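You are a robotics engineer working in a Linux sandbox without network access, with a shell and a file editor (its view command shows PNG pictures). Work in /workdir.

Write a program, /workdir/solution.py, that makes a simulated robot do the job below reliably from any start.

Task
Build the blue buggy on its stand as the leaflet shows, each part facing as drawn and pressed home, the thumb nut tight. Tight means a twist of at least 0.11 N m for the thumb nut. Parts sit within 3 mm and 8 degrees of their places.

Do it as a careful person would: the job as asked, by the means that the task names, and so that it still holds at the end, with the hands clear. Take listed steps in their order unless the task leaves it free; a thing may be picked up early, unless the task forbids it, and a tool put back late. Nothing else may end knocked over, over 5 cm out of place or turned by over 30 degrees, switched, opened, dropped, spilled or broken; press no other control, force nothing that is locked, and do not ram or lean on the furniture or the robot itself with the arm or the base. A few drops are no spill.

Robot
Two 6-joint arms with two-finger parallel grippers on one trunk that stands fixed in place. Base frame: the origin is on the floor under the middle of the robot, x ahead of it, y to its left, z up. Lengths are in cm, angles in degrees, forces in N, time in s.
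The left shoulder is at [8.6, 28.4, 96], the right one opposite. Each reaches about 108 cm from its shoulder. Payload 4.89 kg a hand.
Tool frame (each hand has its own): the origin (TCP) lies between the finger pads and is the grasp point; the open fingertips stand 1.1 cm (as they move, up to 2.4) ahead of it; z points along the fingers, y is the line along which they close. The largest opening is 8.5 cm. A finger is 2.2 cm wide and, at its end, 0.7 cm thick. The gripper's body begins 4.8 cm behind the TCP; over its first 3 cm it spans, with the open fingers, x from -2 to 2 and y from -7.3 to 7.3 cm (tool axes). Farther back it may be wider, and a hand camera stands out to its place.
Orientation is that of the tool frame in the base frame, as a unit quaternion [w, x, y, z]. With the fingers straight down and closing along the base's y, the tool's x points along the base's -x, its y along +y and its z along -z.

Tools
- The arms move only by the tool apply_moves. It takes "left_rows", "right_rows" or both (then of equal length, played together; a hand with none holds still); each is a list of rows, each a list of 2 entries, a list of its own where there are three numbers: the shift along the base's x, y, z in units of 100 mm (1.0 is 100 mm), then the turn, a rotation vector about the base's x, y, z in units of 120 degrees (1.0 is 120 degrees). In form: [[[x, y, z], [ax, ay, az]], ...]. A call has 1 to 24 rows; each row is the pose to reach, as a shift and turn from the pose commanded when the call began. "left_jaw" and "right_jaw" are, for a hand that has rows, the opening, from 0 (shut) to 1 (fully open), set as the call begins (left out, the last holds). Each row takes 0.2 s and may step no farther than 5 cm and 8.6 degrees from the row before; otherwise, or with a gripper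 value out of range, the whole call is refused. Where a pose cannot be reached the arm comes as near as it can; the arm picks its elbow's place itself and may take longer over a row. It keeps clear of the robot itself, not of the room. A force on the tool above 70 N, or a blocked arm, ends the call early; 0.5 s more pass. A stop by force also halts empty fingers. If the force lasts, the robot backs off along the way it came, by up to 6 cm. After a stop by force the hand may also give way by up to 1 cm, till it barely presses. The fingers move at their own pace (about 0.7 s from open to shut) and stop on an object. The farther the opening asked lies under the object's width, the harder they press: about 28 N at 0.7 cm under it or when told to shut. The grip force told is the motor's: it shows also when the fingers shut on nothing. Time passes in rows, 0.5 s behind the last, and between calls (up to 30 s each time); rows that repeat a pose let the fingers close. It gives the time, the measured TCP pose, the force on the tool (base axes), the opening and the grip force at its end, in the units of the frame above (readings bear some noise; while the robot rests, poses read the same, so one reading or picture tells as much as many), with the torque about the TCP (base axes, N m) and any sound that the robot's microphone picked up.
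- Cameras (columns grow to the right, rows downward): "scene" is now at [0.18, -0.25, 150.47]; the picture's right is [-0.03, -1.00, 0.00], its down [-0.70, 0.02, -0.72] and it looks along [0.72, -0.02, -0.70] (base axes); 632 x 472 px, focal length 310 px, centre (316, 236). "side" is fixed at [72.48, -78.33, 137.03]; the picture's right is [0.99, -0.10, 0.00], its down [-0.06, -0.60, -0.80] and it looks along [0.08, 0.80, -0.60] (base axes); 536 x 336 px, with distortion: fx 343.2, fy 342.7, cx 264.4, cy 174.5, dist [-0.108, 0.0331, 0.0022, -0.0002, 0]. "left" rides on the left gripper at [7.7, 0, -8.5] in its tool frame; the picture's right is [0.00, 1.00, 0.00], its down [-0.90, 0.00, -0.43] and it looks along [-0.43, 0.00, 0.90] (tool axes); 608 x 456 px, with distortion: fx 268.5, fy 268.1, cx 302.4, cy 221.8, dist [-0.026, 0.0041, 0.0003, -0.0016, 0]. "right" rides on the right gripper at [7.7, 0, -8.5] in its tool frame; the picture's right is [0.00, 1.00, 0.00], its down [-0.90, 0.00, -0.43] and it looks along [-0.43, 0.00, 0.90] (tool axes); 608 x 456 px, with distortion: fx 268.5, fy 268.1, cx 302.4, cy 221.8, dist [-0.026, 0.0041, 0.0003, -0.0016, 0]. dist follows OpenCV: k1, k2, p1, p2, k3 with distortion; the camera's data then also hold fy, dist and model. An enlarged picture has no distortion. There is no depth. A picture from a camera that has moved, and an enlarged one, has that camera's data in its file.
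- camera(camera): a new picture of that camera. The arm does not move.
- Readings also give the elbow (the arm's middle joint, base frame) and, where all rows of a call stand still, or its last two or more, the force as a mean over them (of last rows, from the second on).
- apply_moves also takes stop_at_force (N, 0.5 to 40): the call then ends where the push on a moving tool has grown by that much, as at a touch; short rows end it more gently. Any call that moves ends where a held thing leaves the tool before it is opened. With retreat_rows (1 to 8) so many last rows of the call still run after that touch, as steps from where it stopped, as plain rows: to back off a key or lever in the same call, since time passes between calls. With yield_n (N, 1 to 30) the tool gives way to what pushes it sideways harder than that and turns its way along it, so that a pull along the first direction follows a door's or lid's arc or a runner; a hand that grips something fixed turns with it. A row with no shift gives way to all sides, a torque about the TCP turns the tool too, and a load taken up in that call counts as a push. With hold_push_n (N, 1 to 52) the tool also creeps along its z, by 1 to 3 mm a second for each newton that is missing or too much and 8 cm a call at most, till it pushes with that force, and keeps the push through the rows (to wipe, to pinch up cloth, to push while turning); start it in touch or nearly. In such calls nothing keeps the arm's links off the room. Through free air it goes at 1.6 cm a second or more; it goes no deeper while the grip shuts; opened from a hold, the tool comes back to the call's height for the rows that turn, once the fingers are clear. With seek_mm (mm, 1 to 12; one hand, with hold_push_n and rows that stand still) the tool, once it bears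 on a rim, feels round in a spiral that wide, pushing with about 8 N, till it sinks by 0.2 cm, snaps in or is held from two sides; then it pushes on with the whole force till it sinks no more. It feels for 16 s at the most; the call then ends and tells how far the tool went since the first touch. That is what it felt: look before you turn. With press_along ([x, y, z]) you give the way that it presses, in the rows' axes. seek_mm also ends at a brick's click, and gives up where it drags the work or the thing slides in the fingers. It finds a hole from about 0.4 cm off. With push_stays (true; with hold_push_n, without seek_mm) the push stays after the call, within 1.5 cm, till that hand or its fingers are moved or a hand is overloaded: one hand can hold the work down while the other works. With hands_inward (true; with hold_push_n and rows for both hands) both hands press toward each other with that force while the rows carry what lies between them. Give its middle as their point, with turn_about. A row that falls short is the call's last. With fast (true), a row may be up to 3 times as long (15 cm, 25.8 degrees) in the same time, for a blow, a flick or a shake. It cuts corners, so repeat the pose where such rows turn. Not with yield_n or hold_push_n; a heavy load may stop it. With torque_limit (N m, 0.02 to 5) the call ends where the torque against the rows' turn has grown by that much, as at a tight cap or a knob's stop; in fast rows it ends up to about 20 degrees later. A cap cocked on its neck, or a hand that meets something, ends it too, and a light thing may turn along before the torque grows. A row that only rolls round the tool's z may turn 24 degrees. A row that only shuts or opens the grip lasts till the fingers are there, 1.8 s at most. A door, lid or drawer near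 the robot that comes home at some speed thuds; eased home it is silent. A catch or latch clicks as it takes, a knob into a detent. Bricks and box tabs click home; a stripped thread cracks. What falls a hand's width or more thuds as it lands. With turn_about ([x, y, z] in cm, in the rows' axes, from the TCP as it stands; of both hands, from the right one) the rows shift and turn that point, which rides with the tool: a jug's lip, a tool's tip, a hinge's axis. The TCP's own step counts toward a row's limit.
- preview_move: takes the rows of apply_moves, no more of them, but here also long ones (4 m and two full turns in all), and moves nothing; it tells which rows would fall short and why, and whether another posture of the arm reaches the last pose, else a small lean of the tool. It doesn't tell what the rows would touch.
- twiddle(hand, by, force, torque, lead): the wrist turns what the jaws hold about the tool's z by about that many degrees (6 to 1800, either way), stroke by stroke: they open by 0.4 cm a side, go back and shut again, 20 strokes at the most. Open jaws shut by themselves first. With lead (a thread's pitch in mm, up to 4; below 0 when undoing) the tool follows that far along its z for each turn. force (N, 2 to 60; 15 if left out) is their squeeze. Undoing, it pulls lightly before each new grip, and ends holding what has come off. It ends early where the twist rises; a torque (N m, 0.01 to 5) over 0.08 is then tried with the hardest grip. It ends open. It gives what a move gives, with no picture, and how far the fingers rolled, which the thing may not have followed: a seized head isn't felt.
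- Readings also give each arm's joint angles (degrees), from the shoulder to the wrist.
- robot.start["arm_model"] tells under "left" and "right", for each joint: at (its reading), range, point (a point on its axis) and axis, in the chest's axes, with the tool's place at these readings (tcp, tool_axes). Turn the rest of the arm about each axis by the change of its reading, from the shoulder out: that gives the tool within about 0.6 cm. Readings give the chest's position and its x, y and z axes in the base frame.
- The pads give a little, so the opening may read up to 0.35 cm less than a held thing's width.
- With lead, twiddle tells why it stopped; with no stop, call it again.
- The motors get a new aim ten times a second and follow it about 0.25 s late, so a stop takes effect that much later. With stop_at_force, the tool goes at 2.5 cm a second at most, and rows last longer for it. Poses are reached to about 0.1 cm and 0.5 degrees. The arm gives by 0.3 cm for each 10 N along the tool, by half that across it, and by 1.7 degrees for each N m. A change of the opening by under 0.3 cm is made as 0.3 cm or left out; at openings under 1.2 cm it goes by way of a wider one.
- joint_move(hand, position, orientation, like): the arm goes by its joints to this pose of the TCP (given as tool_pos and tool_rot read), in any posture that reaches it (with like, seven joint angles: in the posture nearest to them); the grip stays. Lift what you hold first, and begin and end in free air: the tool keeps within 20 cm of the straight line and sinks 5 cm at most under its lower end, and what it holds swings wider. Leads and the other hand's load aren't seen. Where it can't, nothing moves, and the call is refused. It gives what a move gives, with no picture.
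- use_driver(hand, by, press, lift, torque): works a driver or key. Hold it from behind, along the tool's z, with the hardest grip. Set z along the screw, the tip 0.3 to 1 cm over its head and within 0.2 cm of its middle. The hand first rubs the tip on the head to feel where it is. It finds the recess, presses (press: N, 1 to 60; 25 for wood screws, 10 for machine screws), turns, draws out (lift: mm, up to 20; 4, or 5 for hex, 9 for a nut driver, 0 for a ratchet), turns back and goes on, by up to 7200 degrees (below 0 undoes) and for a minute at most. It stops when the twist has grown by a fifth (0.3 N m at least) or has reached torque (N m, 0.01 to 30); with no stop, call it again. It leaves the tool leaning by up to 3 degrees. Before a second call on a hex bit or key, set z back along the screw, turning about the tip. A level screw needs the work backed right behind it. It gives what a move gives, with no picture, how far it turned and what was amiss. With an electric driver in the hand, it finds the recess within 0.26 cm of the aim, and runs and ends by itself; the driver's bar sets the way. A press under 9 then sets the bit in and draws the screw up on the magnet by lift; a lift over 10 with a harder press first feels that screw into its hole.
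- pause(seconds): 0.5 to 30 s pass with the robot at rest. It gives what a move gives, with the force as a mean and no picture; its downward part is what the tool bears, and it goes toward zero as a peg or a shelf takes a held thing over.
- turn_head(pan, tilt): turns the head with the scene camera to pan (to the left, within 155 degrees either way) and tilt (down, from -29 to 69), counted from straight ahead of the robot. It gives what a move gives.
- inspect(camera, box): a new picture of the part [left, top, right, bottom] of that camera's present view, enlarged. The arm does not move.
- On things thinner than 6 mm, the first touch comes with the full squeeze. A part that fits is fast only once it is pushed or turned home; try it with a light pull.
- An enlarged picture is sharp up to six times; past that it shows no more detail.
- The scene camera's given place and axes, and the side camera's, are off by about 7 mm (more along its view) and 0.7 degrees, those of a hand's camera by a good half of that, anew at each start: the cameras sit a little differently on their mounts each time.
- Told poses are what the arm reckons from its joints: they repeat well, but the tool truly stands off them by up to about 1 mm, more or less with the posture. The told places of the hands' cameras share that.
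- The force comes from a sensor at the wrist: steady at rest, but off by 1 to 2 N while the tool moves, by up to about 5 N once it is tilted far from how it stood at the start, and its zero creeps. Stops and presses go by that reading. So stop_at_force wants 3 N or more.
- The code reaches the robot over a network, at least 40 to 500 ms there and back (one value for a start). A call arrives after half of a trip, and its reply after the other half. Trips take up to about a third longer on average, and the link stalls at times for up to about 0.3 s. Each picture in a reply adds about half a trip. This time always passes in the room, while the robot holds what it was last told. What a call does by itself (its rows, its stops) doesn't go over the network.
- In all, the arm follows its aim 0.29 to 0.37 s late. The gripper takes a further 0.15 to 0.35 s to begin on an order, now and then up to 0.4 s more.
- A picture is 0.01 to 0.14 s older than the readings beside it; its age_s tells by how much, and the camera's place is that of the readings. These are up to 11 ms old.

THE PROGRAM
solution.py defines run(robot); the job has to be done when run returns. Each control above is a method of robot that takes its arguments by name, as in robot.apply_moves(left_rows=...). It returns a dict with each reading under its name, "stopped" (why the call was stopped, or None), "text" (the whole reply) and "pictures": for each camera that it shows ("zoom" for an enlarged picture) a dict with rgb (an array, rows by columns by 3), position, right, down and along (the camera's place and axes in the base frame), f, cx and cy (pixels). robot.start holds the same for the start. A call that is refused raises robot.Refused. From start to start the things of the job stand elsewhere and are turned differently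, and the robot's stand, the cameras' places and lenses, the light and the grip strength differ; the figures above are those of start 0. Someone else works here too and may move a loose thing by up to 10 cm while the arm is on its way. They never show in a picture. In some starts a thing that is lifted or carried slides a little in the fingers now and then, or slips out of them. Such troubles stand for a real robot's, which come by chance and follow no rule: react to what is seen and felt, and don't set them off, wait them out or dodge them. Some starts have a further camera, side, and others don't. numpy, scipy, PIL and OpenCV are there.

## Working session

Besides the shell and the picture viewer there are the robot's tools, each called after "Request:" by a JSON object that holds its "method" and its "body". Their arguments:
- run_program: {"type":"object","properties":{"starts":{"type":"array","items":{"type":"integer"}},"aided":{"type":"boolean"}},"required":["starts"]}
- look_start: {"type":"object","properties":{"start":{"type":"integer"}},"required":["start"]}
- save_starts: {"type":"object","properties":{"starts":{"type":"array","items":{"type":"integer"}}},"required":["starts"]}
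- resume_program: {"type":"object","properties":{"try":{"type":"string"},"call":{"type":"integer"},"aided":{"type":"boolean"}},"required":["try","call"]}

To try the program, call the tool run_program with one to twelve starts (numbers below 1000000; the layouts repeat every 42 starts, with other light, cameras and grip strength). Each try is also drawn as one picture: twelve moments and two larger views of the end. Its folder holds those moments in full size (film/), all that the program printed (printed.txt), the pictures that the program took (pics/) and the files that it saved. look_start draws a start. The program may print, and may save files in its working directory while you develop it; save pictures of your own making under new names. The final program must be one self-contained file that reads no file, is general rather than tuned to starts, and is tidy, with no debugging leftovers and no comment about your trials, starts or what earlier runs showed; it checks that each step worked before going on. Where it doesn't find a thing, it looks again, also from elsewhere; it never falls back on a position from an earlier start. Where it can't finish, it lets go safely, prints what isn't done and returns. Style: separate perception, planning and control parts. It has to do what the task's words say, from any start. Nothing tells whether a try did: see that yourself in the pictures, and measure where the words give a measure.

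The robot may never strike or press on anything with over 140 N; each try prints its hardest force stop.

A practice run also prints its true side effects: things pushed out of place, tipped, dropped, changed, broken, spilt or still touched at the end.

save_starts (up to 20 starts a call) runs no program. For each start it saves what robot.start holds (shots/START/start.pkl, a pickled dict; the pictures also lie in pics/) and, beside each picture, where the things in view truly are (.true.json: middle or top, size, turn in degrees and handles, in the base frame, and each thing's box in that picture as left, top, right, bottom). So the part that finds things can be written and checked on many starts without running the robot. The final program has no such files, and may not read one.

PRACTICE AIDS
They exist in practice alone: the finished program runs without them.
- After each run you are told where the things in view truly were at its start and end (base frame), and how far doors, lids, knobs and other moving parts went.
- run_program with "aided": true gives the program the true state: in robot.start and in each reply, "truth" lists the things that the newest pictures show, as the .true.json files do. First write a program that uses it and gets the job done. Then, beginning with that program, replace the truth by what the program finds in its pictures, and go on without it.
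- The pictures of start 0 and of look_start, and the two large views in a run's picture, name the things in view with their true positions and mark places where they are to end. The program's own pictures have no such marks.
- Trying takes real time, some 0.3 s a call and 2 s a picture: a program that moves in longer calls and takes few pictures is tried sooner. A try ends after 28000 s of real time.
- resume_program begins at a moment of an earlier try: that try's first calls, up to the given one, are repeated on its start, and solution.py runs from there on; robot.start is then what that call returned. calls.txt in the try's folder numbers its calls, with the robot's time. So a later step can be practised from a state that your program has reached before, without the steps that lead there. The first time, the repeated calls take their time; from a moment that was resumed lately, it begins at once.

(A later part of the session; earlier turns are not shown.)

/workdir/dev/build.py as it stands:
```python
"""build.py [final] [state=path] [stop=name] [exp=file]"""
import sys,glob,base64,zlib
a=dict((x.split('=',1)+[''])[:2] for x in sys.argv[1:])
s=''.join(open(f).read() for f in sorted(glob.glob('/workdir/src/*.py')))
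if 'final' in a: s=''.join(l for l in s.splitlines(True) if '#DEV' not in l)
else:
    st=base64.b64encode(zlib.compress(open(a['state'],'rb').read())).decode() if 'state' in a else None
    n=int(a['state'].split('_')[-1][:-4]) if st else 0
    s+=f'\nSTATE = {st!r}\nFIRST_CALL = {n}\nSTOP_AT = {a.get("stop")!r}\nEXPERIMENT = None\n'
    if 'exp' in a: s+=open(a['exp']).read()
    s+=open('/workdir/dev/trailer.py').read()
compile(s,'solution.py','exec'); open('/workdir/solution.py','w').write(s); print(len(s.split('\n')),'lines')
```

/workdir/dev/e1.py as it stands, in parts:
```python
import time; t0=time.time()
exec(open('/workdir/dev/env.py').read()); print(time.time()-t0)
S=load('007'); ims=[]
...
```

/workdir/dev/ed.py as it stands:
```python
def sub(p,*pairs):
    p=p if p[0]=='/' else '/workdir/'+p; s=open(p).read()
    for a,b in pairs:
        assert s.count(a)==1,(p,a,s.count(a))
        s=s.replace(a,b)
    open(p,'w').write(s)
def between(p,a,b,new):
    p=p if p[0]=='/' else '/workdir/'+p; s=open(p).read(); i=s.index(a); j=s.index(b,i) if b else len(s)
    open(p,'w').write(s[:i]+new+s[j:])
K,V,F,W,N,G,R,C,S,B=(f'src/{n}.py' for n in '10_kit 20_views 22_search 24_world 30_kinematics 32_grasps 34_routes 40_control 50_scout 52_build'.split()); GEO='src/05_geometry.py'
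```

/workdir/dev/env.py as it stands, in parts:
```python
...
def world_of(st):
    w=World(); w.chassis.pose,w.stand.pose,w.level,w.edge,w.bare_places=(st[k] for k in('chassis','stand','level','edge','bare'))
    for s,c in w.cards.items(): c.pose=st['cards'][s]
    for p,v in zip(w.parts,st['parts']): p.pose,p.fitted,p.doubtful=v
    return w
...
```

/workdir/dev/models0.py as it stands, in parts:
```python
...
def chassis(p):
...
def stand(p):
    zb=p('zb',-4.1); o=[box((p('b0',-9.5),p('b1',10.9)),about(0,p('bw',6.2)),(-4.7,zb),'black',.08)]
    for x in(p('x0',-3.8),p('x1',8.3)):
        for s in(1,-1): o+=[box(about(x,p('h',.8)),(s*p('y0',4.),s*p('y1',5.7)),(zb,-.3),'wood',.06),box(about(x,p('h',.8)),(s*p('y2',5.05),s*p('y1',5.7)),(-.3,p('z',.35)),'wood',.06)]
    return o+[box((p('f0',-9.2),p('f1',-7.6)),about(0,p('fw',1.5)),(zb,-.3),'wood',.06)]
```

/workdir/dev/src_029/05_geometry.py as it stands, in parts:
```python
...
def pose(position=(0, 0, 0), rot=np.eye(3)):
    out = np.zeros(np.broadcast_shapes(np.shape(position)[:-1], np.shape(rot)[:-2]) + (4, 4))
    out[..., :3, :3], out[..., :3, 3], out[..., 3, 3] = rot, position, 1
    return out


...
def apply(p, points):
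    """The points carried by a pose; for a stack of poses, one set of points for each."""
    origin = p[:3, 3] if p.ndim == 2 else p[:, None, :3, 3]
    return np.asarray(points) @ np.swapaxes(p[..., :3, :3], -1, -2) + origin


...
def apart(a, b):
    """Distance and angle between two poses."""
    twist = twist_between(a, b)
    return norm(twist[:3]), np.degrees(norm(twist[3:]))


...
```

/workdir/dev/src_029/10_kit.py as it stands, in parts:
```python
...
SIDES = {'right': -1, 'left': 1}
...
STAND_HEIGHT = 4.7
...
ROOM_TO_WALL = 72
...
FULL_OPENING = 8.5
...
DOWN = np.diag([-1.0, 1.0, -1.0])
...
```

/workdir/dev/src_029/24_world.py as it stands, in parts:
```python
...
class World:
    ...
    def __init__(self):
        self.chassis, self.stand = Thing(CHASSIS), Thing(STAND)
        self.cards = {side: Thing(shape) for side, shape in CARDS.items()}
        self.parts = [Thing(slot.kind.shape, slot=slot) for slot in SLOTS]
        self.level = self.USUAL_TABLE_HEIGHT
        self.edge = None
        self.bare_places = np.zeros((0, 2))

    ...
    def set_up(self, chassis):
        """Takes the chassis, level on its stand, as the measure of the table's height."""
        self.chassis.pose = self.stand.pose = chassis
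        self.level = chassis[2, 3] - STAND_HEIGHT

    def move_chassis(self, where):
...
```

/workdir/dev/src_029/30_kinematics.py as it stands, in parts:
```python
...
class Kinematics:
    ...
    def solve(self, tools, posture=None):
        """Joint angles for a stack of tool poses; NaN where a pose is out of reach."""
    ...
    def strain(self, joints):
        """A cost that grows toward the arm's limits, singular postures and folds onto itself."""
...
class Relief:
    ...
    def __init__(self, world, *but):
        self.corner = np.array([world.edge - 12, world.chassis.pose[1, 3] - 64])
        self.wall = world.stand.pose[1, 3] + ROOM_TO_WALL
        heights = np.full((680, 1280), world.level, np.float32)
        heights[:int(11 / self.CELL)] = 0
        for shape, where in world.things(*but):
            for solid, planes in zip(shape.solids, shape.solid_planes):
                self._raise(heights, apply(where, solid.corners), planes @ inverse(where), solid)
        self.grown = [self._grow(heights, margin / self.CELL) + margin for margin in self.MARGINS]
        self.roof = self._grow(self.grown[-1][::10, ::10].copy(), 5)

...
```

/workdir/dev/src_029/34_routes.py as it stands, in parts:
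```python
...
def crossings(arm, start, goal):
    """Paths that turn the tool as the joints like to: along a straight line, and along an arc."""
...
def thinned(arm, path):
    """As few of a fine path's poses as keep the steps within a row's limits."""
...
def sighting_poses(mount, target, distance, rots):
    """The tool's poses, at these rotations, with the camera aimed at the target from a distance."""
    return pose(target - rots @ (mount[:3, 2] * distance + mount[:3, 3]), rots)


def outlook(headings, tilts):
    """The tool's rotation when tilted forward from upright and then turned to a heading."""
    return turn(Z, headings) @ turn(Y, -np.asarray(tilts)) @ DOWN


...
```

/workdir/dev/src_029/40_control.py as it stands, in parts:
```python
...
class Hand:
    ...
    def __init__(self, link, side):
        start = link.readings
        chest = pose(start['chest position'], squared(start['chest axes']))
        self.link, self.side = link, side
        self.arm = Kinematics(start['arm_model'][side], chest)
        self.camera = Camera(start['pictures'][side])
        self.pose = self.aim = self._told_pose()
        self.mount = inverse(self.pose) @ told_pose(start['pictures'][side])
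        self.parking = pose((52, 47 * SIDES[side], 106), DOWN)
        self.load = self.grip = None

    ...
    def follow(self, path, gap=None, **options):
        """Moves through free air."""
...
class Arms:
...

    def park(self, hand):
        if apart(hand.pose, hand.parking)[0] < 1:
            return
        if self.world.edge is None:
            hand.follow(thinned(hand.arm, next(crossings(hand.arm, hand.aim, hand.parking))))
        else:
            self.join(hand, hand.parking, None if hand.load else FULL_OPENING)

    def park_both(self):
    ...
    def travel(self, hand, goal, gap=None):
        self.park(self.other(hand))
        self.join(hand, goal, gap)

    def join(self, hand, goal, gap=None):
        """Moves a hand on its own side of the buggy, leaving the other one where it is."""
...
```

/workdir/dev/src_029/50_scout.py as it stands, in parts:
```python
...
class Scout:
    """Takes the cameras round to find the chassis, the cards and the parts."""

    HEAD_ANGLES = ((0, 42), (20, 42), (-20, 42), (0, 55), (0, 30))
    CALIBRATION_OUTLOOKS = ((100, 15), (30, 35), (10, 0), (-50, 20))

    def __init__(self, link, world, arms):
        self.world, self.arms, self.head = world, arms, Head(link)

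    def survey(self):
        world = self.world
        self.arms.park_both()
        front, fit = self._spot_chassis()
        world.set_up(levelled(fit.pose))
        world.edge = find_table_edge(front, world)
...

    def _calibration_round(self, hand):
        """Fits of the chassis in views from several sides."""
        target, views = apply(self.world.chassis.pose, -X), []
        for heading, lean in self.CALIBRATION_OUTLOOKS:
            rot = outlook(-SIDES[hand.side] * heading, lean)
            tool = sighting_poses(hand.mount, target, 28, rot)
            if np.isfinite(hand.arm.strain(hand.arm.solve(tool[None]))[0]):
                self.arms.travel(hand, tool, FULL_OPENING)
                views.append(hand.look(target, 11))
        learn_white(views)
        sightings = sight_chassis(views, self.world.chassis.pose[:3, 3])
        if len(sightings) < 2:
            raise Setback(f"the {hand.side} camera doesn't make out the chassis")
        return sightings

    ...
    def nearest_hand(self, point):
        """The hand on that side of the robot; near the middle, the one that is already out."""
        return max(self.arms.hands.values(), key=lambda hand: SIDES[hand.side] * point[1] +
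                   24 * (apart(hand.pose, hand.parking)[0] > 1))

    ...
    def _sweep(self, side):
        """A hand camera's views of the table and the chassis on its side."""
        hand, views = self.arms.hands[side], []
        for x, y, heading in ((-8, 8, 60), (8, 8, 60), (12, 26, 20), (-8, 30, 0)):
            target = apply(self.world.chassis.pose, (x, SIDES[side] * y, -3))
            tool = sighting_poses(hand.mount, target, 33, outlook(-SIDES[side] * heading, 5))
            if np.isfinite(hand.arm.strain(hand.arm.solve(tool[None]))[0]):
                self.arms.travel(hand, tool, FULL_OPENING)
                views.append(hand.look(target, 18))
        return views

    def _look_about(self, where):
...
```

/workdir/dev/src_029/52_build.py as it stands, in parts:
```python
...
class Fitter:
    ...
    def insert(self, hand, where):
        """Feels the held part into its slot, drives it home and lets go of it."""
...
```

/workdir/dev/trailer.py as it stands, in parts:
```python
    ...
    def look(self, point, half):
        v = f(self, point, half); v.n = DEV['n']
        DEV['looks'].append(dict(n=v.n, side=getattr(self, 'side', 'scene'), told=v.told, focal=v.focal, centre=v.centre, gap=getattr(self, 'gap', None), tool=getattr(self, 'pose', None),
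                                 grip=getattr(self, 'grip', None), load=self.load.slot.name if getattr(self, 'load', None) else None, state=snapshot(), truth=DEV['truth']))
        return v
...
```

View /workdir/runs/030_start30/pics/000_left.png

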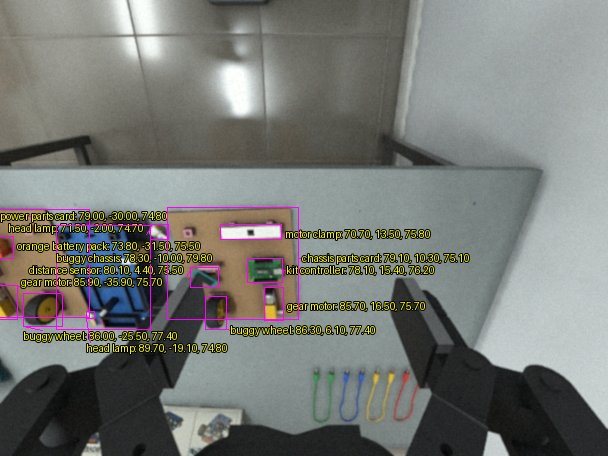

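```bash
cd /workdir; sed -n 60,120p dev/trailer.py; python3 - <<'E'
import sys; sys.path.insert(0,'dev')
from ed import *
sub(N,("self.wall = world.stand.pose[1, 3] + ROOM_TO_WALL","self.wall = world.wall"))
sub(W,("        self.edge = None\n","        self.edge = self.wall = None\n"),
 ('''"""Takes the chassis, level on its stand, as the measure of the table's height."""''','''"""Takes the chassis, level on its stand, as the measure of the table and the left wall."""'''),
 ("        self.level = chassis[2, 3] - STAND_HEIGHT\n","        self.level, self.wall = chassis[2, 3] - STAND_HEIGHT, chassis[1, 3] + ROOM_TO_WALL\n"))
sub(C,("        self.parking = pose((52, 47 * SIDES[side], 106), DOWN)\n",""),
('''    def park(self, hand):
        if apart(hand.pose, hand.parking)[0] < 1:
            return
        if self.world.edge is None:
            hand.follow(thinned(hand.arm, next(crossings(hand.arm, hand.aim, hand.parking))))
        else:
            self.join(hand, hand.parking, None if hand.load else FULL_OPENING)
''','''    def parking(self, hand):
        """Where a hand waits: before its shoulder, and farther out once the room is known."""
        side, wall = SIDES[hand.side], self.world.wall
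        return pose((52, 33 * side if wall is None else min(47 * side, wall - 25), 106), DOWN)

    def is_out(self, hand):
        return apart(hand.pose, self.parking(hand))[0] > 1

    def park(self, hand):
        if not self.is_out(hand):
            return
        if self.world.edge is None:
            hand.follow(thinned(hand.arm, next(crossings(hand.arm, hand.aim, self.parking(hand)))))
        else:
            self.join(hand, self.parking(hand), None if hand.load else FULL_OPENING)
'''))
sub(S,('''        return max(self.arms.hands.values(), key=lambda hand: SIDES[hand.side] * point[1] +
                   24 * (apart(hand.pose, hand.parking)[0] > 1))''','''        return max(self.arms.hands.values(),
                   key=lambda hand: SIDES[hand.side] * point[1] + 24 * self.arms.is_out(hand))'''),
('''    def _calibration_round(self, hand):
        """Fits of the chassis in views from several sides."""
        target, views = apply(self.world.chassis.pose, -X), []
        for heading, lean in self.CALIBRATION_OUTLOOKS:
            rot = outlook(-SIDES[hand.side] * heading, lean)
            tool = sighting_poses(hand.mount, target, 28, rot)
            if np.isfinite(hand.arm.strain(hand.arm.solve(tool[None]))[0]):
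                self.arms.travel(hand, tool, FULL_OPENING)
                views.append(hand.look(target, 11))
''','''    def _tour(self, hand, outlooks, distance, half):
        """Views of points in the chassis' frame, from those outlooks that the arm gets to."""
        views = []
        for point, heading, lean in outlooks:
            target = apply(self.world.chassis.pose, point)
            rot = outlook(-SIDES[hand.side] * heading, lean)
            tool = sighting_poses(hand.mount, target, distance, rot)
            if np.isfinite(hand.arm.strain(hand.arm.solve(tool[None]))[0]):
                with suppress(Setback):
                    self.arms.travel(hand, tool, FULL_OPENING)
                    views.append(hand.look(target, half))
        return views

    def _calibration_round(self, hand):
        """Fits of the chassis in views from several sides."""
        views = self._tour(hand, [(-X, *angles) for angles in self.CALIBRATION_OUTLOOKS], 28, 11)
'''),
('''        hand, views = self.arms.hands[side], []
        for x, y, heading in ((-8, 8, 60), (8, 8, 60), (12, 26, 20), (-8, 30, 0)):
            target = apply(self.world.chassis.pose, (x, SIDES[side] * y, -3))
            tool = sighting_poses(hand.mount, target, 33, outlook(-SIDES[side] * heading, 5))
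            if np.isfinite(hand.arm.strain(hand.arm.solve(tool[None]))[0]):
                self.arms.travel(hand, tool, FULL_OPENING)
                views.append(hand.look(target, 18))
        return views
''','''        outlooks = [((x, SIDES[side] * y, -3), heading, 5) for x, y, heading in self.SWEEP_OUTLOOKS]
        return self._tour(self.arms.hands[side], outlooks, 33, 18)
'''),
("(10, 0), (-50, 20))\n","(10, 0), (-50, 20))\n    SWEEP_OUTLOOKS = ((-8, 8, 60), (8, 8, 60), (12, 26, 20), (-8, 30, 0))\n"))
sub('/workdir/dev/env.py',("    for s,c in w.cards.items(): c.pose=st['cards'][s]\n","    w.wall=w.stand.pose[1,3]+ROOM_TO_WALL\n    for s,c in w.cards.items(): c.pose=st['cards'][s]\n"))
E
grep -n "def apply" -A8 src/05_geometry.py; grep -n "class Lookouts" -A40 src/*.py | cut -d- -f3- | head -60
```

```text
wrap_fit('find_near', lambda v, p, w: (v, p.shape, p.pose))
wrap_fit('track_chassis', lambda v, w, r: (v, CHASSIS, w.chassis.pose))
wrap_fit('fit_card', lambda v, p, w: (v, p.shape, p.pose))
wrap_fit('find_chassis', lambda v, *a: ([v], CHASSIS, None))
wrap_fit('find_in_hand', lambda v, p, t, g, o: ([v], p.shape, t @ g))
_misfit = misfit
def misfit(part, chassis, where):
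    r = _misfit(part, chassis, where); local = part.kind.nearest_twin(inverse(chassis) @ where, part.slot.place)
    if r[1] < 3: log('   MISFIT', part.slot.name, np.array(r), twist_between(part.slot.place, local) * [1, 1, 1, 57.3, 57.3, 57.3])
    return r
_pick = GraspPlanner.pick
def pick(self, part):
    k = _pick(self, part)
    log('   PICK', part.slot.name, k and f'{k.side} cost {k.cost:.1f} hold {k.hold.costs:.1f} w {k.hold.widths:.2f} open {k.opening:.1f} tilt {tilt(k.twin @ k.hold.poses):.0f} at {k.hold.poses[:3, 3]}'); return k
GraspPlanner.pick = pick
_place = GraspPlanner.place
def place(self, side, part, grip, gap, due):
    r = _place(self, side, part, grip, gap, due)
    log('   PLACE', r and f'slot={r[1]} {r[0][:3, 3]} up {r[0][2, :3]} tilt {tilt(r[0] @ inverse(grip)):.0f}'); return r
GraspPlanner.place = place
_locate = Scout.locate
def locate(self, part, *a):
    log('== locate', part.slot.name); return _locate(self, part, *a)
Scout.locate = locate
_install = Builder.install
def install(self, part):
    if part.fitted: return
    pickle.dump(snapshot(), open(f"state_{DEV['n']}.pkl", 'wb'))
    if STOP_AT and part.slot.name == STOP_AT: raise Setback('dev stop')
    log('===== install', part.slot.name, 'from call', DEV['n'], 'real', int(time.time() - DEV['t0']))
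    try: _install(self, part)
    except Setback as e:
        print('GAVE UP', e)
        if self.world.chassis.doubtful: raise
Builder.install = install
_review = Builder.review
Builder.review = lambda self, part: part.fitted and _review(self, part)
_init = Builder.__init__
def init(self, robot):
    state = STATE and pickle.loads(zlib.decompress(base64.b64decode(STATE)))
    if state:
        class Resumed:
            start = {**state['start'], **{k: v for k, v in robot.start.items() if k != 'pictures'}}
            def __getattr__(s, n): return getattr(robot, n)
        for p in Resumed.start['pictures'].values(): p['rgb'] = np.zeros(p['shape'])
        _init(self, Resumed()); w = self.world
        w.chassis.pose, w.stand.pose, w.level, w.edge, w.bare_places = (state[k] for k in ('chassis', 'stand', 'level', 'edge', 'bare'))
        for s, c in w.cards.items(): c.pose = state['cards'][s]
        for p, v in zip(w.parts, state['parts']): p.pose, p.fitted, p.doubtful = v
        h = self.scout.head; h.told, h.camera.error, h.camera.white = state['head']
        for s, h in self.arms.hands.items(): h.camera.error, h.camera.white, h.mount = state['hands'][s]
        self.scout.survey = lambda: None
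    else: _init(self, robot)
    st = state['start'] if state else robot.start
    DEV['start'] = {**{k: st[k] for k in ('arm_model', 'chest position', 'chest axes')},
                    'pictures': {n: {**{k: v for k, v in p.items() if k != 'rgb'}, 'shape': p['rgb'].shape} for n, p in st['pictures'].items()}}
    DEV['builder'] = self
Builder.__init__ = init
_run = run
def run(robot):
    try: (EXPERIMENT or _run)(robot)
70:def apply(p, points):
71-    """The points carried by a pose; for a stack of poses, one set of points for each."""
72-    origin = p[:3, 3] if p.ndim == 2 else p[:, None, :3, 3]
73-    return np.asarray(points) @ np.swapaxes(p[..., :3, :3], -1, -2) + origin
74-
75-
76-def shifted(p, shift):
77-    return pose(p[..., :3, 3] + shift, p[..., :3, :3])
78-
src/34_routes.py:72:class Lookouts:
    """The poses from which one hand's camera can see a thing, and how good they are."""

    def __init__(self, arm, mount, relief, thing, others, distance):
        rots = outlook(*grid(np.arange(-180, 180, 15), (-4, 10, 24)).T)
        tools = np.concatenate([sighting_poses(mount, thing.middle, distance + more, rots)
                                for more in (0, 5)])
        joints = arm.solve(tools)
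        costs = arm.strain(joints) + np.repeat([0, 0.7], len(rots)) + abs(tilt(tools) - 10) / 40
        clear = relief.room(shifted(tools, -2 * Z), all_gripper_points(FULL_OPENING), 4) == 5
        able = np.isfinite(costs) & clear & relief.admits(arm, joints)
        self.arm, self.tools, self.joints, self.costs = arm, tools[able], joints[able], costs[able]
        self.target, self.eyes = thing.middle, (self.tools @ mount)[:, :3, 3]
        if thing.unread:
            mark = thing.kind.mark
            self.costs += np.min([self._hiding(apply(where, mark.spots), others) + 20 * np.fmax(
                0.5 - unit(self.eyes - self.target) @ where[:3, :3] @ mark.facing, 0)
                for where in thing.half_turns], axis=0)
        else:
            body = 0.9 * thing.shape.skin_points[:24] + 0.1 * thing.shape.middle
            self.costs += self._hiding(apply(thing.pose, body), others)

    def _hiding(self, points, others):
        return np.array([8 * (1 - in_sight(points, eye, others).mean()) for eye in self.eyes])

    def best(self, here, earlier_eyes):
        """A pose near the present one, with a line of sight unlike the earlier ones."""
        sights = unit(self.eyes - self.target)
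        travel = abs(self.joints - self.arm.solve(here[None])).sum(1)
        costs = self.costs + np.nan_to_num(travel) / 200
        for eye in earlier_eyes:
            costs += 8 * np.fmax(1 - angle(sights, eye - self.target) / 50, 0)
        return self.tools[costs.argmin()]
```

```bash
cd /workdir; python3 - <<'E'
import sys; sys.path.insert(0,'dev')
from ed import *
sub('/workdir/dev/trailer.py',("        for s, c in w.cards.items(): c.pose = state['cards'][s]\n","        w.wall = w.stand.pose[1, 3] + ROOM_TO_WALL\n        for s, c in w.cards.items(): c.pose = state['cards'][s]\n"))
E
python3 dev/build.py final; awk 'length>100' solution.py; python3 dev/build.py; ls runs | sed -E 's/.*start//' | sort -n | uniq | tr '\n' ' '
```

```text
2933 lines
3066 lines
0 1 2 3 4 5 6 7 8 9 10 11 12 13 14 15 16 17 18 19 20 21 22 23 24 25 26 27 28 29 30 31 32 33 34 35 36 37 38 39 42 43 44 45 46 47 48 49 50 52 53 57 61 62 64 66 68 69 88 90 91 92 95 103 108 127 130 133 134 137 139 143 147 149 151 153 169 172 175 178 183 189 191 194 210 212 213 215 216 219 221 222 224 226 228 229 230 232 234 237 252 254 257 261 263 266 268 
```

Request:
{"method": "run_program", "body": {"starts": [72,114,156,70,73,74,75,76,77,79,80,81]}}

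```text
start 72: the program ran to its end; ended at 1379 s after 589 calls; force stops 0; side effects: none; picture: runs/031_start72/film.png
truly, at the start (base frame, cm): gear motor middle [85.7, 16.5, 75.7], turned 177.0 degrees; gear motor middle [85.9, -35.9, 75.7], turned 5.0 degrees; motor clamp middle [70.7, 13.5, 75.8], turned -88.0 degrees; buggy wheel middle [86.3, 6.1, 77.4], turned 7.0 degrees; head lamp middle [71.5, -2.0, 74.7], turned -140.0 degrees; buggy wheel middle [86.0, -25.5, 77.4], turned 5.0 degrees; head lamp middle [89.7, -19.1, 74.8], turned 53.0 degrees; thumb nut middle [87.9, -30.3, 75.3], turned -102.0 degrees; orange battery pack middle [73.8, -31.5, 75.5], turned 82.0 degrees; kit controller middle [78.1, 15.4, 76.2], turned -88.0 degrees; driver shield middle [76.4, -45.0, 75.1], turned 169.0 degrees; distance sensor middle [80.1, 4.4, 75.5], turned -132.0 degrees; plug-in receiver middle [85.1, -45.1, 74.7], turned -71.0 degrees; buggy chassis middle [78.3, -10.0, 79.8], turned -90.0 degrees; power parts card middle [79.0, -30.0, 74.8], turned -90.0 degrees; build stand middle [79.0, -10.0, 76.5], turned -90.0 degrees
truly, at the end (base frame, cm): gear motor middle [81.3, -5.7, 79.8], turned 100.0 degrees; gear motor middle [81.3, -14.5, 79.8], turned 80.0 degrees; motor clamp middle [82.3, -10.1, 81.3], turned -90.0 degrees; buggy wheel middle [83.4, -3.9, 79.8], turned -180.0 degrees; head lamp middle [69.8, -6.3, 80.3], turned -90.0 degrees; buggy wheel middle [83.4, -16.3, 79.8], turned 0.0 degrees; head lamp middle [69.8, -13.9, 80.3], turned -90.0 degrees; thumb nut middle [82.3, -10.1, 82.5], turned 145.0 degrees; orange battery pack middle [86.7, -10.1, 80.1], turned -90.0 degrees; kit controller middle [74.7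, -10.0, 80.0], turned -90.0 degrees; driver shield middle [74.7, -10.1, 81.0], turned -90.0 degrees; distance sensor middle [69.4, -10.1, 80.4], turned -90.0 degrees; plug-in receiver middle [78.9, -10.1, 80.4], turned -89.0 degrees; power parts card middle [79.0, -30.0, 74.8], turned -90.0 degrees
[589] The buggy is built.
calls 589 pictures 161 real 2692

start 114: the program ran to its end; ended at 1451 s after 603 calls; force stops 0; side effects: none; picture: runs/031_start114/film.png
truly, at the start (base frame, cm): gear motor middle [85.7, 16.5, 75.7], turned 177.0 degrees; gear motor middle [85.9, -35.9, 75.7], turned 5.0 degrees; motor clamp middle [70.7, 13.5, 75.8], turned -88.0 degrees; buggy wheel middle [86.3, 6.1, 77.4], turned 7.0 degrees; head lamp middle [71.5, -2.0, 74.7], turned -140.0 degrees; buggy wheel middle [86.0, -25.5, 77.4], turned 5.0 degrees; head lamp middle [89.7, -19.1, 74.8], turned 53.0 degrees; thumb nut middle [87.9, -30.3, 75.3], turned -102.0 degrees; orange battery pack middle [73.8, -31.5, 75.5], turned 82.0 degrees; kit controller middle [78.1, 15.4, 76.2], turned -88.0 degrees; driver shield middle [76.4, -45.0, 75.1], turned 169.0 degrees; distance sensor middle [80.1, 4.4, 75.5], turned -132.0 degrees; plug-in receiver middle [85.1, -45.1, 74.7], turned -71.0 degrees; power parts card middle [79.0, -30.0, 74.8], turned -90.0 degrees; buggy chassis middle [78.3, -10.0, 79.8], turned -90.0 degrees; build stand middle [79.0, -10.0, 76.5], turned -90.0 degrees
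truly, at the end (base frame, cm): gear motor middle [81.2, -5.7, 79.8], turned 100.0 degrees; gear motor middle [81.3, -14.4, 79.8], turned 80.0 degrees; motor clamp middle [82.3, -10.1, 81.3], turned -90.0 degrees; buggy wheel middle [83.3, -3.9, 79.8], turned -180.0 degrees; head lamp middle [69.8, -6.3, 80.3], turned -90.0 degrees; buggy wheel middle [83.4, -16.3, 79.8], turned 0.0 degrees; head lamp middle [69.8, -13.9, 80.3], turned -90.0 degrees; thumb nut middle [82.3, -10.1, 82.5], turned 28.0 degrees; orange battery pack middle [86.7, -10.1, 80.1], turned -90.0 degrees; kit controller middle [74.7, -10.0, 80.0], turned -90.0 degrees; driver shield middle [74.7, -10.1, 81.0], turned -89.0 degrees; distance sensor middle [69.4, -10.1, 80.4], turned -91.0 degrees; plug-in receiver middle [78.9, -10.1, 80.4], turned -90.0 degrees; power parts card middle [79.0, -30.0, 74.8], turned -90.0 degrees
[603] The buggy is built.
calls 603 pictures 166 real 2756

start 156: the program ran to its end; ended at 1422 s after 646 calls; force stops 0; side effects: none; picture: runs/031_start156/film.png
truly, at the start (base frame, cm): gear motor middle [85.7, 16.5, 75.7], turned 177.0 degrees; gear motor middle [85.9, -35.9, 75.7], turned 5.0 degrees; motor clamp middle [70.7, 13.5, 75.8], turned -88.0 degrees; buggy wheel middle [86.3, 6.1, 77.4], turned 7.0 degrees; head lamp middle [71.5, -2.0, 74.7], turned -140.0 degrees; buggy wheel middle [86.0, -25.5, 77.4], turned 5.0 degrees; head lamp middle [89.7, -19.1, 74.8], turned 53.0 degrees; thumb nut middle [87.9, -30.3, 75.3], turned -102.0 degrees; orange battery pack middle [73.8, -31.5, 75.5], turned 82.0 degrees; kit controller middle [78.1, 15.4, 76.2], turned -88.0 degrees; driver shield middle [76.4, -45.0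, 75.1], turned 169.0 degrees; distance sensor middle [80.1, 4.4, 75.5], turned -132.0 degrees; plug-in receiver middle [85.1, -45.1, 74.7], turned -71.0 degrees; buggy chassis middle [78.3, -10.0, 79.8], turned -90.0 degrees; power parts card middle [79.0, -30.0, 74.8], turned -90.0 degrees; build stand middle [79.0, -10.0, 76.5], turned -90.0 degrees
truly, at the end (base frame, cm): gear motor middle [81.3, -5.7, 79.8], turned -92.0 degrees; gear motor middle [81.3, -14.4, 79.8], turned 83.0 degrees; motor clamp middle [82.3, -10.1, 81.3], turned -90.0 degrees; buggy wheel middle [83.4, -3.8, 79.8], turned 180.0 degrees; head lamp middle [69.8, -6.2, 80.3], turned -91.0 degrees; buggy wheel middle [83.3, -16.3, 79.8], turned 0.0 degrees; head lamp middle [69.8, -13.8, 80.3], turned -90.0 degrees; thumb nut middle [82.3, -10.1, 82.4], turned 142.0 degrees; orange battery pack middle [86.7, -10.1, 80.1], turned -91.0 degrees; kit controller middle [74.7, -9.9, 80.0], turned -90.0 degrees; driver shield middle [74.7, -10.0, 81.0], turned -90.0 degrees; distance sensor middle [69.4, -10.0, 80.4], turned -90.0 degrees; plug-in receiver middle [78.9, -10.0, 80.4], turned -90.0 degrees; power parts card middle [79.0, -30.0, 74.8], turned -90.0 degrees
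[325] driver shield: it doesn't show where it was
[524] left lamp: the fingers met something on their way down
[538] left lamp: the fingers shut on something of another width
[554] left lamp: the fingers shut on something of another width
[646] The buggy is built.
calls 646 pictures 177 real 2808

start 70: the program ran to its end; ended at 1437 s after 649 calls; force stops 0; side effects: none; picture: runs/031_start70/film.png
truly, at the start (base frame, cm): gear motor middle [90.9, 20.9, 75.7], turned 175.0 degrees; gear motor middle [90.9, -30.9, 75.7], turned 5.0 degrees; motor clamp middle [75.8, 18.5, 75.8], turned -90.0 degrees; buggy wheel middle [91.0, 10.5, 77.4], turned 5.0 degrees; head lamp middle [76.0, 3.8, 74.9], turned -50.0 degrees; buggy wheel middle [91.0, -20.5, 77.4], turned 5.0 degrees; head lamp middle [87.6, -25.3, 75.3], turned 154.0 degrees; thumb nut middle [76.5, -22.0, 75.3], turned -53.0 degrees; orange battery pack middle [96.8, -13.7, 74.9], turned 174.0 degrees; kit controller middle [83.2, 20.1, 76.2], turned -90.0 degrees; driver shield middle [74.2, -37.1, 75.1], turned -93.0 degrees; distance sensor middle [91.3, 4.7, 75.3], turned 176.0 degrees; plug-in receiver middle [91.2, -36.2, 75.0], turned -102.0 degrees; power parts card middle [84.0, -25.0, 74.8], turned -90.0 degrees; buggy chassis middle [83.3, -5.0, 79.8], turned -90.0 degrees; chassis parts card middle [84.0, 15.0, 75.1], turned -90.0 degrees
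truly, at the end (base frame, cm): gear motor middle [86.2, -0.7, 79.8], turned 100.0 degrees; gear motor middle [86.2, -9.4, 79.8], turned 80.0 degrees; motor clamp middle [87.2, -5.1, 81.3], turned -90.0 degrees; buggy wheel middle [88.3, 1.1, 79.8], turned -180.0 degrees; head lamp middle [74.7, -1.3, 80.3], turned -90.0 degrees; buggy wheel middle [88.3, -11.3, 79.8], turned 0.0 degrees; head lamp middle [74.8, -8.9, 80.3], turned -90.0 degrees; thumb nut middle [87.2, -5.1, 82.5], turned 28.0 degrees; orange battery pack middle [91.6, -5.1, 80.1], turned -90.0 degrees; kit controller middle [79.6, -5.0, 80.0], turned -90.0 degrees; driver shield middle [79.6, -5.1, 81.0], turned -90.0 degrees; distance sensor middle [74.4, -5.1, 80.4], turned -87.0 degrees; plug-in receiver middle [83.8, -5.1, 80.4], turned -90.0 degrees
[649] The buggy is built.
calls 649 pictures 173 real 2789

start 73: the program ran to its end; ended at 1642 s after 731 calls; force stops 0; side effects: none; picture: runs/031_start73/film.png
truly, at the start (base frame, cm): gear motor middle [84.0, 20.6, 75.7], turned -180.0 degrees; gear motor middle [83.6, -31.4, 75.7], turned 5.0 degrees; motor clamp middle [69.2, 16.8, 75.8], turned -85.0 degrees; buggy wheel middle [85.1, 10.3, 77.4], turned 10.0 degrees; head lamp middle [82.3, 25.6, 74.8], turned 82.0 degrees; buggy wheel middle [83.0, -21.0, 77.4], turned 8.0 degrees; head lamp middle [78.1, -26.0, 75.3], turned 123.0 degrees; thumb nut middle [69.2, -24.1, 75.3], turned -136.0 degrees; orange battery pack middle [72.8, -17.1, 75.5], turned 169.0 degrees; kit controller middle [76.4, 19.1, 76.2], turned -85.0 degrees; driver shield middle [94.5, -26.6, 75.1], turned -104.0 degrees; distance sensor middle [82.7, 5.3, 75.3], turned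 83.0 degrees; plug-in receiver middle [79.5, -40.2, 74.7], turned -84.0 degrees; power parts card middle [76.3, -26.0, 74.8], turned -86.0 degrees; buggy chassis middle [78.3, -5.0, 79.8], turned -90.0 degrees
truly, at the end (base frame, cm): gear motor middle [81.3, -0.5, 79.8], turned 117.0 degrees; gear motor middle [81.4, -9.2, 79.8], turned 64.0 degrees; motor clamp middle [82.3, -4.8, 81.3], turned -90.0 degrees; buggy wheel middle [83.4, 1.4, 79.8], turned -180.0 degrees; head lamp middle [69.8, -1.1, 80.3], turned -89.0 degrees; buggy wheel middle [83.5, -11.0, 79.8], turned 0.0 degrees; head lamp middle [69.9, -8.7, 80.3], turned -90.0 degrees; thumb nut middle [82.3, -4.8, 82.4], turned -41.0 degrees; orange battery pack middle [86.7, -4.8, 80.1], turned -90.0 degrees; kit controller middle [74.7, -4.8, 80.0], turned -90.0 degrees; driver shield middle [74.7, -4.9, 81.0], turned -90.0 degrees; distance sensor middle [69.5, -4.9, 80.4], turned -90.0 degrees; plug-in receiver middle [78.9, -4.8, 80.4], turned -89.0 degrees; power parts card middle [76.3, -26.0, 74.8], turned -86.0 degrees
[352] battery pack: it has shifted in the fingers
[597] left lamp: it doesn't show where it was
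[640] left lamp: it has shifted in the fingers
[658] left lamp: it has shifted in the fingers
[731] The buggy is built.
calls 731 pictures 198 real 3039

start 74: the program ran to its end; ended at 1480 s after 617 calls; force stops 0; side effects: none; picture: runs/031_start74/film.png
truly, at the start (base frame, cm): gear motor middle [87.6, 26.1, 75.7], turned 170.0 degrees; gear motor middle [85.9, -25.9, 75.7], turned 2.0 degrees; motor clamp middle [72.3, 25.1, 75.8], turned -95.0 degrees; buggy wheel middle [86.8, 15.8, 77.4], turned 0.0 degrees; head lamp middle [93.0, 12.8, 74.7], turned -13.0 degrees; buggy wheel middle [86.0, -15.5, 77.4], turned 4.0 degrees; head lamp middle [68.6, -19.1, 75.3], turned -81.0 degrees; thumb nut middle [83.8, -11.0, 75.3], turned -102.0 degrees; orange battery pack middle [76.4, -9.0, 75.3], turned 175.0 degrees; kit controller middle [79.8, 26.0, 76.2], turned -95.0 degrees; driver shield middle [78.4, -34.9, 75.1], turned -113.0 degrees; distance sensor middle [78.7, 13.6, 75.4], turned -154.0 degrees; plug-in receiver middle [67.5, -25.4, 75.3], turned 22.0 degrees; power parts card middle [79.0, -20.0, 74.8], turned -90.0 degrees; chassis parts card middle [80.2, 20.9, 75.1], turned -95.0 degrees; buggy chassis middle [78.3, 0.0, 79.8], turned -90.0 degrees
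truly, at the end (base frame, cm): gear motor middle [81.2, 4.3, 79.8], turned 100.0 degrees; gear motor middle [81.2, -4.5, 79.8], turned 80.0 degrees; motor clamp middle [82.1, -0.1, 81.3], turned -90.0 degrees; buggy wheel middle [83.3, 6.1, 79.8], turned 180.0 degrees; head lamp middle [69.7, 3.8, 80.3], turned -90.0 degrees; buggy wheel middle [83.3, -6.3, 79.8], turned 0.0 degrees; head lamp middle [69.7, -3.9, 80.3], turned -89.0 degrees; thumb nut middle [82.1, -0.1, 82.5], turned 27.0 degrees; orange battery pack middle [86.5, -0.1, 80.1], turned -90.0 degrees; kit controller middle [74.5, 0.0, 80.0], turned -90.0 degrees; driver shield middle [74.5, 0.0, 81.0], turned -90.0 degrees; distance sensor middle [69.3, 0.0, 80.4], turned -90.0 degrees; plug-in receiver middle [78.7, 0.0, 80.4], turned -90.0 degrees
[183] thumb nut: it doesn't show where it was
[617] The buggy is built.
calls 617 pictures 171 real 2757

start 75: the program ran to its end; ended at 1347 s after 602 calls; force stops 0; side effects: none; picture: runs/031_start75/film.png
truly, at the start (base frame, cm): gear motor middle [85.9, 25.9, 75.7], turned 174.0 degrees; gear motor middle [88.9, -26.6, 75.7], turned 2.0 degrees; motor clamp middle [70.8, 23.5, 75.8], turned -90.0 degrees; buggy wheel middle [86.0, 15.5, 77.4], turned 5.0 degrees; head lamp middle [86.5, 30.4, 75.1], turned 63.0 degrees; buggy wheel middle [89.2, -16.2, 77.4], turned 3.0 degrees; head lamp middle [70.2, -9.8, 74.7], turned -136.0 degrees; thumb nut middle [77.5, -15.1, 75.3], turned -163.0 degrees; orange battery pack middle [83.5, -14.7, 75.5], turned -77.0 degrees; kit controller middle [78.2, 25.1, 76.2], turned -90.0 degrees; driver shield middle [87.7, -32.7, 75.3], turned -166.0 degrees; distance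 sensor middle [75.2, 8.0, 75.4], turned -6.0 degrees; plug-in receiver middle [81.2, -29.9, 75.3], turned 128.0 degrees; power parts card middle [82.1, -20.6, 74.8], turned -91.0 degrees; buggy chassis middle [78.3, 0.0, 79.8], turned -90.0 degrees; build stand middle [79.0, 0.0, 76.5], turned -90.0 degrees
truly, at the end (base frame, cm): gear motor middle [81.3, 4.3, 79.8], turned 101.0 degrees; gear motor middle [81.3, -4.4, 79.8], turned 80.0 degrees; motor clamp middle [82.2, -0.1, 81.3], turned -90.0 degrees; buggy wheel middle [83.3, 6.2, 79.8], turned -180.0 degrees; head lamp middle [69.8, 3.7, 80.3], turned -90.0 degrees; buggy wheel middle [83.4, -6.3, 79.8], turned 3.0 degrees; head lamp middle [69.8, -3.9, 80.3], turned -90.0 degrees; thumb nut middle [82.3, -0.1, 82.5], turned -39.0 degrees; orange battery pack middle [86.7, 0.0, 80.1], turned -90.0 degrees; kit controller middle [74.7, 0.0, 80.0], turned -90.0 degrees; driver shield middle [74.7, -0.1, 81.0], turned -90.0 degrees; distance sensor middle [69.4, -0.1, 80.4], turned -90.0 degrees; plug-in receiver middle [78.9, 0.0, 80.4], turned -90.0 degrees
[602] The buggy is built.
calls 602 pictures 166 real 2582

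start 76: the program ran to its end; ended at 1587 s after 638 calls; force stops 0; side effects: none; picture: runs/031_start76/film.png
truly, at the start (base frame, cm): gear motor middle [84.5, 34.8, 75.7], turned 169.0 degrees; gear motor middle [85.9, -15.9, 75.7], turned 1.0 degrees; motor clamp middle [69.3, 33.8, 75.8], turned -95.0 degrees; buggy wheel middle [83.6, 24.4, 77.4], turned -1.0 degrees; head lamp middle [68.6, 42.0, 74.7], turned 70.0 degrees; buggy wheel middle [86.0, -5.5, 77.4], turned 4.0 degrees; head lamp middle [76.8, -2.0, 75.3], turned 165.0 degrees; thumb nut middle [66.0, -8.1, 75.2], turned 90.0 degrees; orange battery pack middle [88.8, 0.3, 75.5], turned 161.0 degrees; kit controller middle [76.8, 34.7, 76.2], turned -95.0 degrees; driver shield middle [72.4, -24.1, 75.1], turned -83.0 degrees; distance sensor middle [76.7, 26.6, 75.5], turned 95.0 degrees; plug-in receiver middle [88.0, -24.0, 74.7], turned 139.0 degrees; power parts card middle [79.0, -10.0, 74.8], turned -90.0 degrees; buggy chassis middle [78.3, 10.0, 79.8], turned -90.0 degrees; chassis parts card middle [77.1, 29.5, 75.1], turned -95.0 degrees
truly, at the end (base frame, cm): gear motor middle [81.4, 14.4, 79.8], turned 100.0 degrees; gear motor middle [81.2, 5.6, 79.8], turned 78.0 degrees; motor clamp middle [82.3, 10.0, 81.3], turned -91.0 degrees; buggy wheel middle [83.5, 16.2, 79.8], turned 179.0 degrees; head lamp middle [69.9, 14.0, 80.3], turned -90.0 degrees; buggy wheel middle [83.3, 3.7, 79.8], turned -1.0 degrees; head lamp middle [69.8, 6.4, 80.3], turned -88.0 degrees; thumb nut middle [82.3, 10.0, 82.5], turned -36.0 degrees; orange battery pack middle [86.7, 9.9, 80.1], turned -90.0 degrees; kit controller middle [74.7, 10.2, 80.0], turned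 -91.0 degrees; driver shield middle [74.7, 10.1, 81.0], turned -92.0 degrees; distance sensor middle [69.4, 10.2, 80.4], turned -91.0 degrees; plug-in receiver middle [78.9, 10.0, 80.4], turned -91.0 degrees; chassis parts card middle [77.1, 29.5, 75.1], turned -95.0 degrees
[638] The buggy is built.
calls 638 pictures 170 real 2961

start 77: the program ran to its end; ended at 1622 s after 671 calls; force stops 0; side effects: none; picture: runs/031_start77/film.png
truly, at the start (base frame, cm): gear motor middle [86.8, 20.8, 75.7], turned 168.0 degrees; gear motor middle [85.9, -30.9, 75.7], turned 1.0 degrees; motor clamp middle [71.6, 20.2, 75.8], turned -97.0 degrees; buggy wheel middle [85.7, 10.5, 77.4], turned -2.0 degrees; head lamp middle [88.8, 25.6, 74.8], turned 103.0 degrees; buggy wheel middle [86.0, -20.5, 77.4], turned 4.0 degrees; head lamp middle [81.5, -16.0, 75.3], turned -115.0 degrees; thumb nut middle [72.7, -19.3, 75.3], turned -100.0 degrees; orange battery pack middle [78.0, -15.8, 75.5], turned -98.0 degrees; kit controller middle [79.1, 20.9, 76.2], turned -97.0 degrees; driver shield middle [68.4, -39.7, 75.1], turned 78.0 degrees; distance sensor middle [75.6, 13.9, 75.4], turned 82.0 degrees; plug-in receiver middle [74.3, -30.2, 75.3], turned -146.0 degrees; power parts card middle [79.0, -25.0, 74.8], turned -90.0 degrees; buggy chassis middle [78.3, -5.0, 79.8], turned -90.0 degrees; chassis parts card middle [79.3, 15.8, 75.1], turned -97.0 degrees
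truly, at the end (base frame, cm): gear motor middle [81.4, -0.6, 79.8], turned 100.0 degrees; gear motor middle [81.3, -9.4, 79.8], turned 80.0 degrees; motor clamp middle [82.3, -5.0, 81.3], turned -90.0 degrees; buggy wheel middle [83.5, 1.2, 79.8], turned 180.0 degrees; head lamp middle [69.9, -1.2, 80.3], turned -90.0 degrees; buggy wheel middle [83.4, -11.3, 79.8], turned 0.0 degrees; head lamp middle [69.8, -8.8, 80.3], turned -90.0 degrees; thumb nut middle [82.3, -5.1, 82.5], turned -174.0 degrees; orange battery pack middle [86.7, -5.1, 80.1], turned -90.0 degrees; kit controller middle [74.7, -4.9, 80.0], turned -90.0 degrees; driver shield middle [74.7, -5.0, 81.0], turned -90.0 degrees; distance sensor middle [69.5, -5.0, 80.4], turned -90.0 degrees; plug-in receiver middle [78.9, -5.0, 80.4], turned -91.0 degrees
[223] right lamp: the fingers shut on something of another width
[493] distance sensor: it doesn't show where it was
[501] distance sensor: it doesn't show where it was
[671] The buggy is built.
calls 671 pictures 183 real 3032

start 79: the program ran to its end; ended at 1439 s after 634 calls; force stops 0; side effects: none; picture: runs/031_start79/film.png
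truly, at the start (base frame, cm): gear motor middle [85.1, 26.4, 75.7], turned 176.0 degrees; gear motor middle [85.9, -25.9, 75.7], turned 3.0 degrees; motor clamp middle [70.1, 23.5, 75.8], turned -88.0 degrees; buggy wheel middle [85.5, 16.0, 77.4], turned 6.0 degrees; head lamp middle [72.9, 16.9, 75.3], turned 90.0 degrees; buggy wheel middle [86.0, -15.5, 77.4], turned 4.0 degrees; head lamp middle [71.0, -19.8, 75.3], turned 39.0 degrees; thumb nut middle [88.6, -20.5, 75.3], turned 23.0 degrees; orange battery pack middle [66.8, -14.2, 75.4], turned 125.0 degrees; kit controller middle [77.4, 25.4, 76.2], turned -88.0 degrees; driver shield middle [72.4, -35.7, 75.1], turned -150.0 degrees; distance sensor middle [76.1, 8.8, 75.4], turned 6.0 degrees; plug-in receiver middle [83.3, -31.7, 74.7], turned 45.0 degrees; chassis parts card middle [78.4, 20.3, 75.1], turned -88.0 degrees; buggy chassis middle [78.3, 0.0, 79.8], turned -90.0 degrees; power parts card middle [79.0, -20.0, 74.8], turned -90.0 degrees
truly, at the end (base frame, cm): gear motor middle [81.3, 4.3, 79.8], turned 100.0 degrees; gear motor middle [81.3, -4.5, 79.8], turned 79.0 degrees; motor clamp middle [82.3, -0.1, 81.3], turned -90.0 degrees; buggy wheel middle [83.4, 6.1, 79.8], turned -180.0 degrees; head lamp middle [69.8, 3.7, 80.3], turned -89.0 degrees; buggy wheel middle [83.4, -6.3, 79.8], turned -1.0 degrees; head lamp middle [69.8, -3.9, 80.3], turned -89.0 degrees; thumb nut middle [82.3, -0.1, 82.5], turned 50.0 degrees; orange battery pack middle [86.7, -0.1, 80.1], turned -90.0 degrees; kit controller middle [74.7, 0.0, 80.0], turned -90.0 degrees; driver shield middle [74.7, -0.1, 81.0], turned -90.0 degrees; distance sensor middle [69.4, -0.1, 80.4], turned -90.0 degrees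; plug-in receiver middle [78.9, -0.1, 80.4], turned -90.0 degrees
[554] left lamp: it doesn't show where it was
[634] The buggy is built.
calls 634 pictures 173 real 2744

start 80: the program ran to its end; ended at 1550 s after 633 calls; force stops 0; side effects: none; picture: runs/031_start80/film.png
truly, at the start (base frame, cm): gear motor middle [86.1, 22.0, 75.7], turned 172.0 degrees; gear motor middle [85.7, -31.4, 75.7], turned 1.0 degrees; motor clamp middle [70.9, 20.1, 75.8], turned -92.0 degrees; buggy wheel middle [85.8, 11.6, 77.4], turned 3.0 degrees; head lamp middle [65.7, 28.3, 74.7], turned 120.0 degrees; buggy wheel middle [85.7, -21.0, 77.4], turned 4.0 degrees; head lamp middle [75.0, -25.4, 75.3], turned 15.0 degrees; thumb nut middle [69.3, -22.8, 75.3], turned 25.0 degrees; orange battery pack middle [85.4, -16.0, 75.5], turned -166.0 degrees; kit controller middle [78.4, 21.4, 76.2], turned -92.0 degrees; driver shield middle [74.0, -40.4, 75.1], turned 121.0 degrees; distance sensor middle [84.8, 17.6, 75.3], turned 3.0 degrees; plug-in receiver middle [71.6, -29.0, 75.3], turned -38.0 degrees; chassis parts card middle [79.0, 16.3, 75.1], turned -92.0 degrees; buggy chassis middle [78.3, -5.0, 79.8], turned -90.0 degrees
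truly, at the end (base frame, cm): gear motor middle [81.3, -0.7, 79.8], turned 100.0 degrees; gear motor middle [81.2, -9.4, 79.8], turned 79.0 degrees; motor clamp middle [82.2, -5.0, 81.3], turned -90.0 degrees; buggy wheel middle [83.4, 1.1, 79.8], turned 180.0 degrees; head lamp middle [69.8, -1.2, 80.3], turned -90.0 degrees; buggy wheel middle [83.3, -11.3, 79.8], turned 0.0 degrees; head lamp middle [69.8, -8.8, 80.3], turned -91.0 degrees; thumb nut middle [82.2, -5.1, 82.5], turned -133.0 degrees; orange battery pack middle [86.6, -5.1, 80.1], turned -90.0 degrees; kit controller middle [74.6, -4.9, 80.0], turned -90.0 degrees; driver shield middle [74.6, -5.0, 81.0], turned -90.0 degrees; distance sensor middle [69.4, -5.0, 80.4], turned -91.0 degrees; plug-in receiver middle [78.8, -5.0, 80.4], turned -90.0 degrees
[633] The buggy is built.
calls 633 pictures 169 real 2824

start 81: the program ran to its end; ended at 1434 s after 590 calls; force stops 0; side effects: none; picture: runs/031_start81/film.png
truly, at the start (base frame, cm): gear motor middle [92.5, 34.5, 75.7], turned 172.0 degrees; gear motor middle [90.9, -15.9, 75.7], turned 2.0 degrees; motor clamp middle [77.3, 32.9, 75.8], turned -93.0 degrees; buggy wheel middle [92.0, 24.1, 77.4], turned 1.0 degrees; head lamp middle [72.9, 32.6, 74.8], turned 135.0 degrees; buggy wheel middle [91.0, -5.5, 77.4], turned 4.0 degrees; head lamp middle [71.3, -1.6, 74.8], turned -170.0 degrees; thumb nut middle [91.2, -10.0, 75.3], turned 158.0 degrees; orange battery pack middle [81.7, -2.1, 75.5], turned -81.0 degrees; kit controller middle [84.7, 34.1, 76.2], turned -93.0 degrees; driver shield middle [87.5, -24.5, 75.1], turned -35.0 degrees; distance sensor middle [85.8, 21.3, 75.3], turned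 -153.0 degrees; plug-in receiver middle [97.6, -21.3, 74.7], turned -13.0 degrees; chassis parts card middle [85.3, 28.9, 75.1], turned -93.0 degrees; power parts card middle [84.0, -10.0, 74.8], turned -90.0 degrees; buggy chassis middle [83.3, 10.0, 79.8], turned -90.0 degrees
truly, at the end (base frame, cm): gear motor middle [86.3, 14.3, 79.8], turned 100.0 degrees; gear motor middle [86.3, 5.6, 79.8], turned 79.0 degrees; motor clamp middle [87.2, 10.0, 81.3], turned -90.0 degrees; buggy wheel middle [88.4, 16.2, 79.8], turned 180.0 degrees; head lamp middle [74.8, 13.8, 80.3], turned -90.0 degrees; buggy wheel middle [88.3, 3.7, 79.8], turned 0.0 degrees; head lamp middle [74.8, 6.2, 80.3], turned -89.0 degrees; thumb nut middle [87.2, 9.9, 82.5], turned -121.0 degrees; orange battery pack middle [91.6, 9.9, 80.1], turned -90.0 degrees; kit controller middle [79.6, 10.1, 80.0], turned -90.0 degrees; driver shield middle [79.6, 10.0, 81.0], turned -90.0 degrees; distance sensor middle [74.4, 10.0, 80.4], turned -91.0 degrees; plug-in receiver middle [83.8, 10.0, 80.4], turned -91.0 degrees
[590] The buggy is built.
calls 590 pictures 161 real 2736
```

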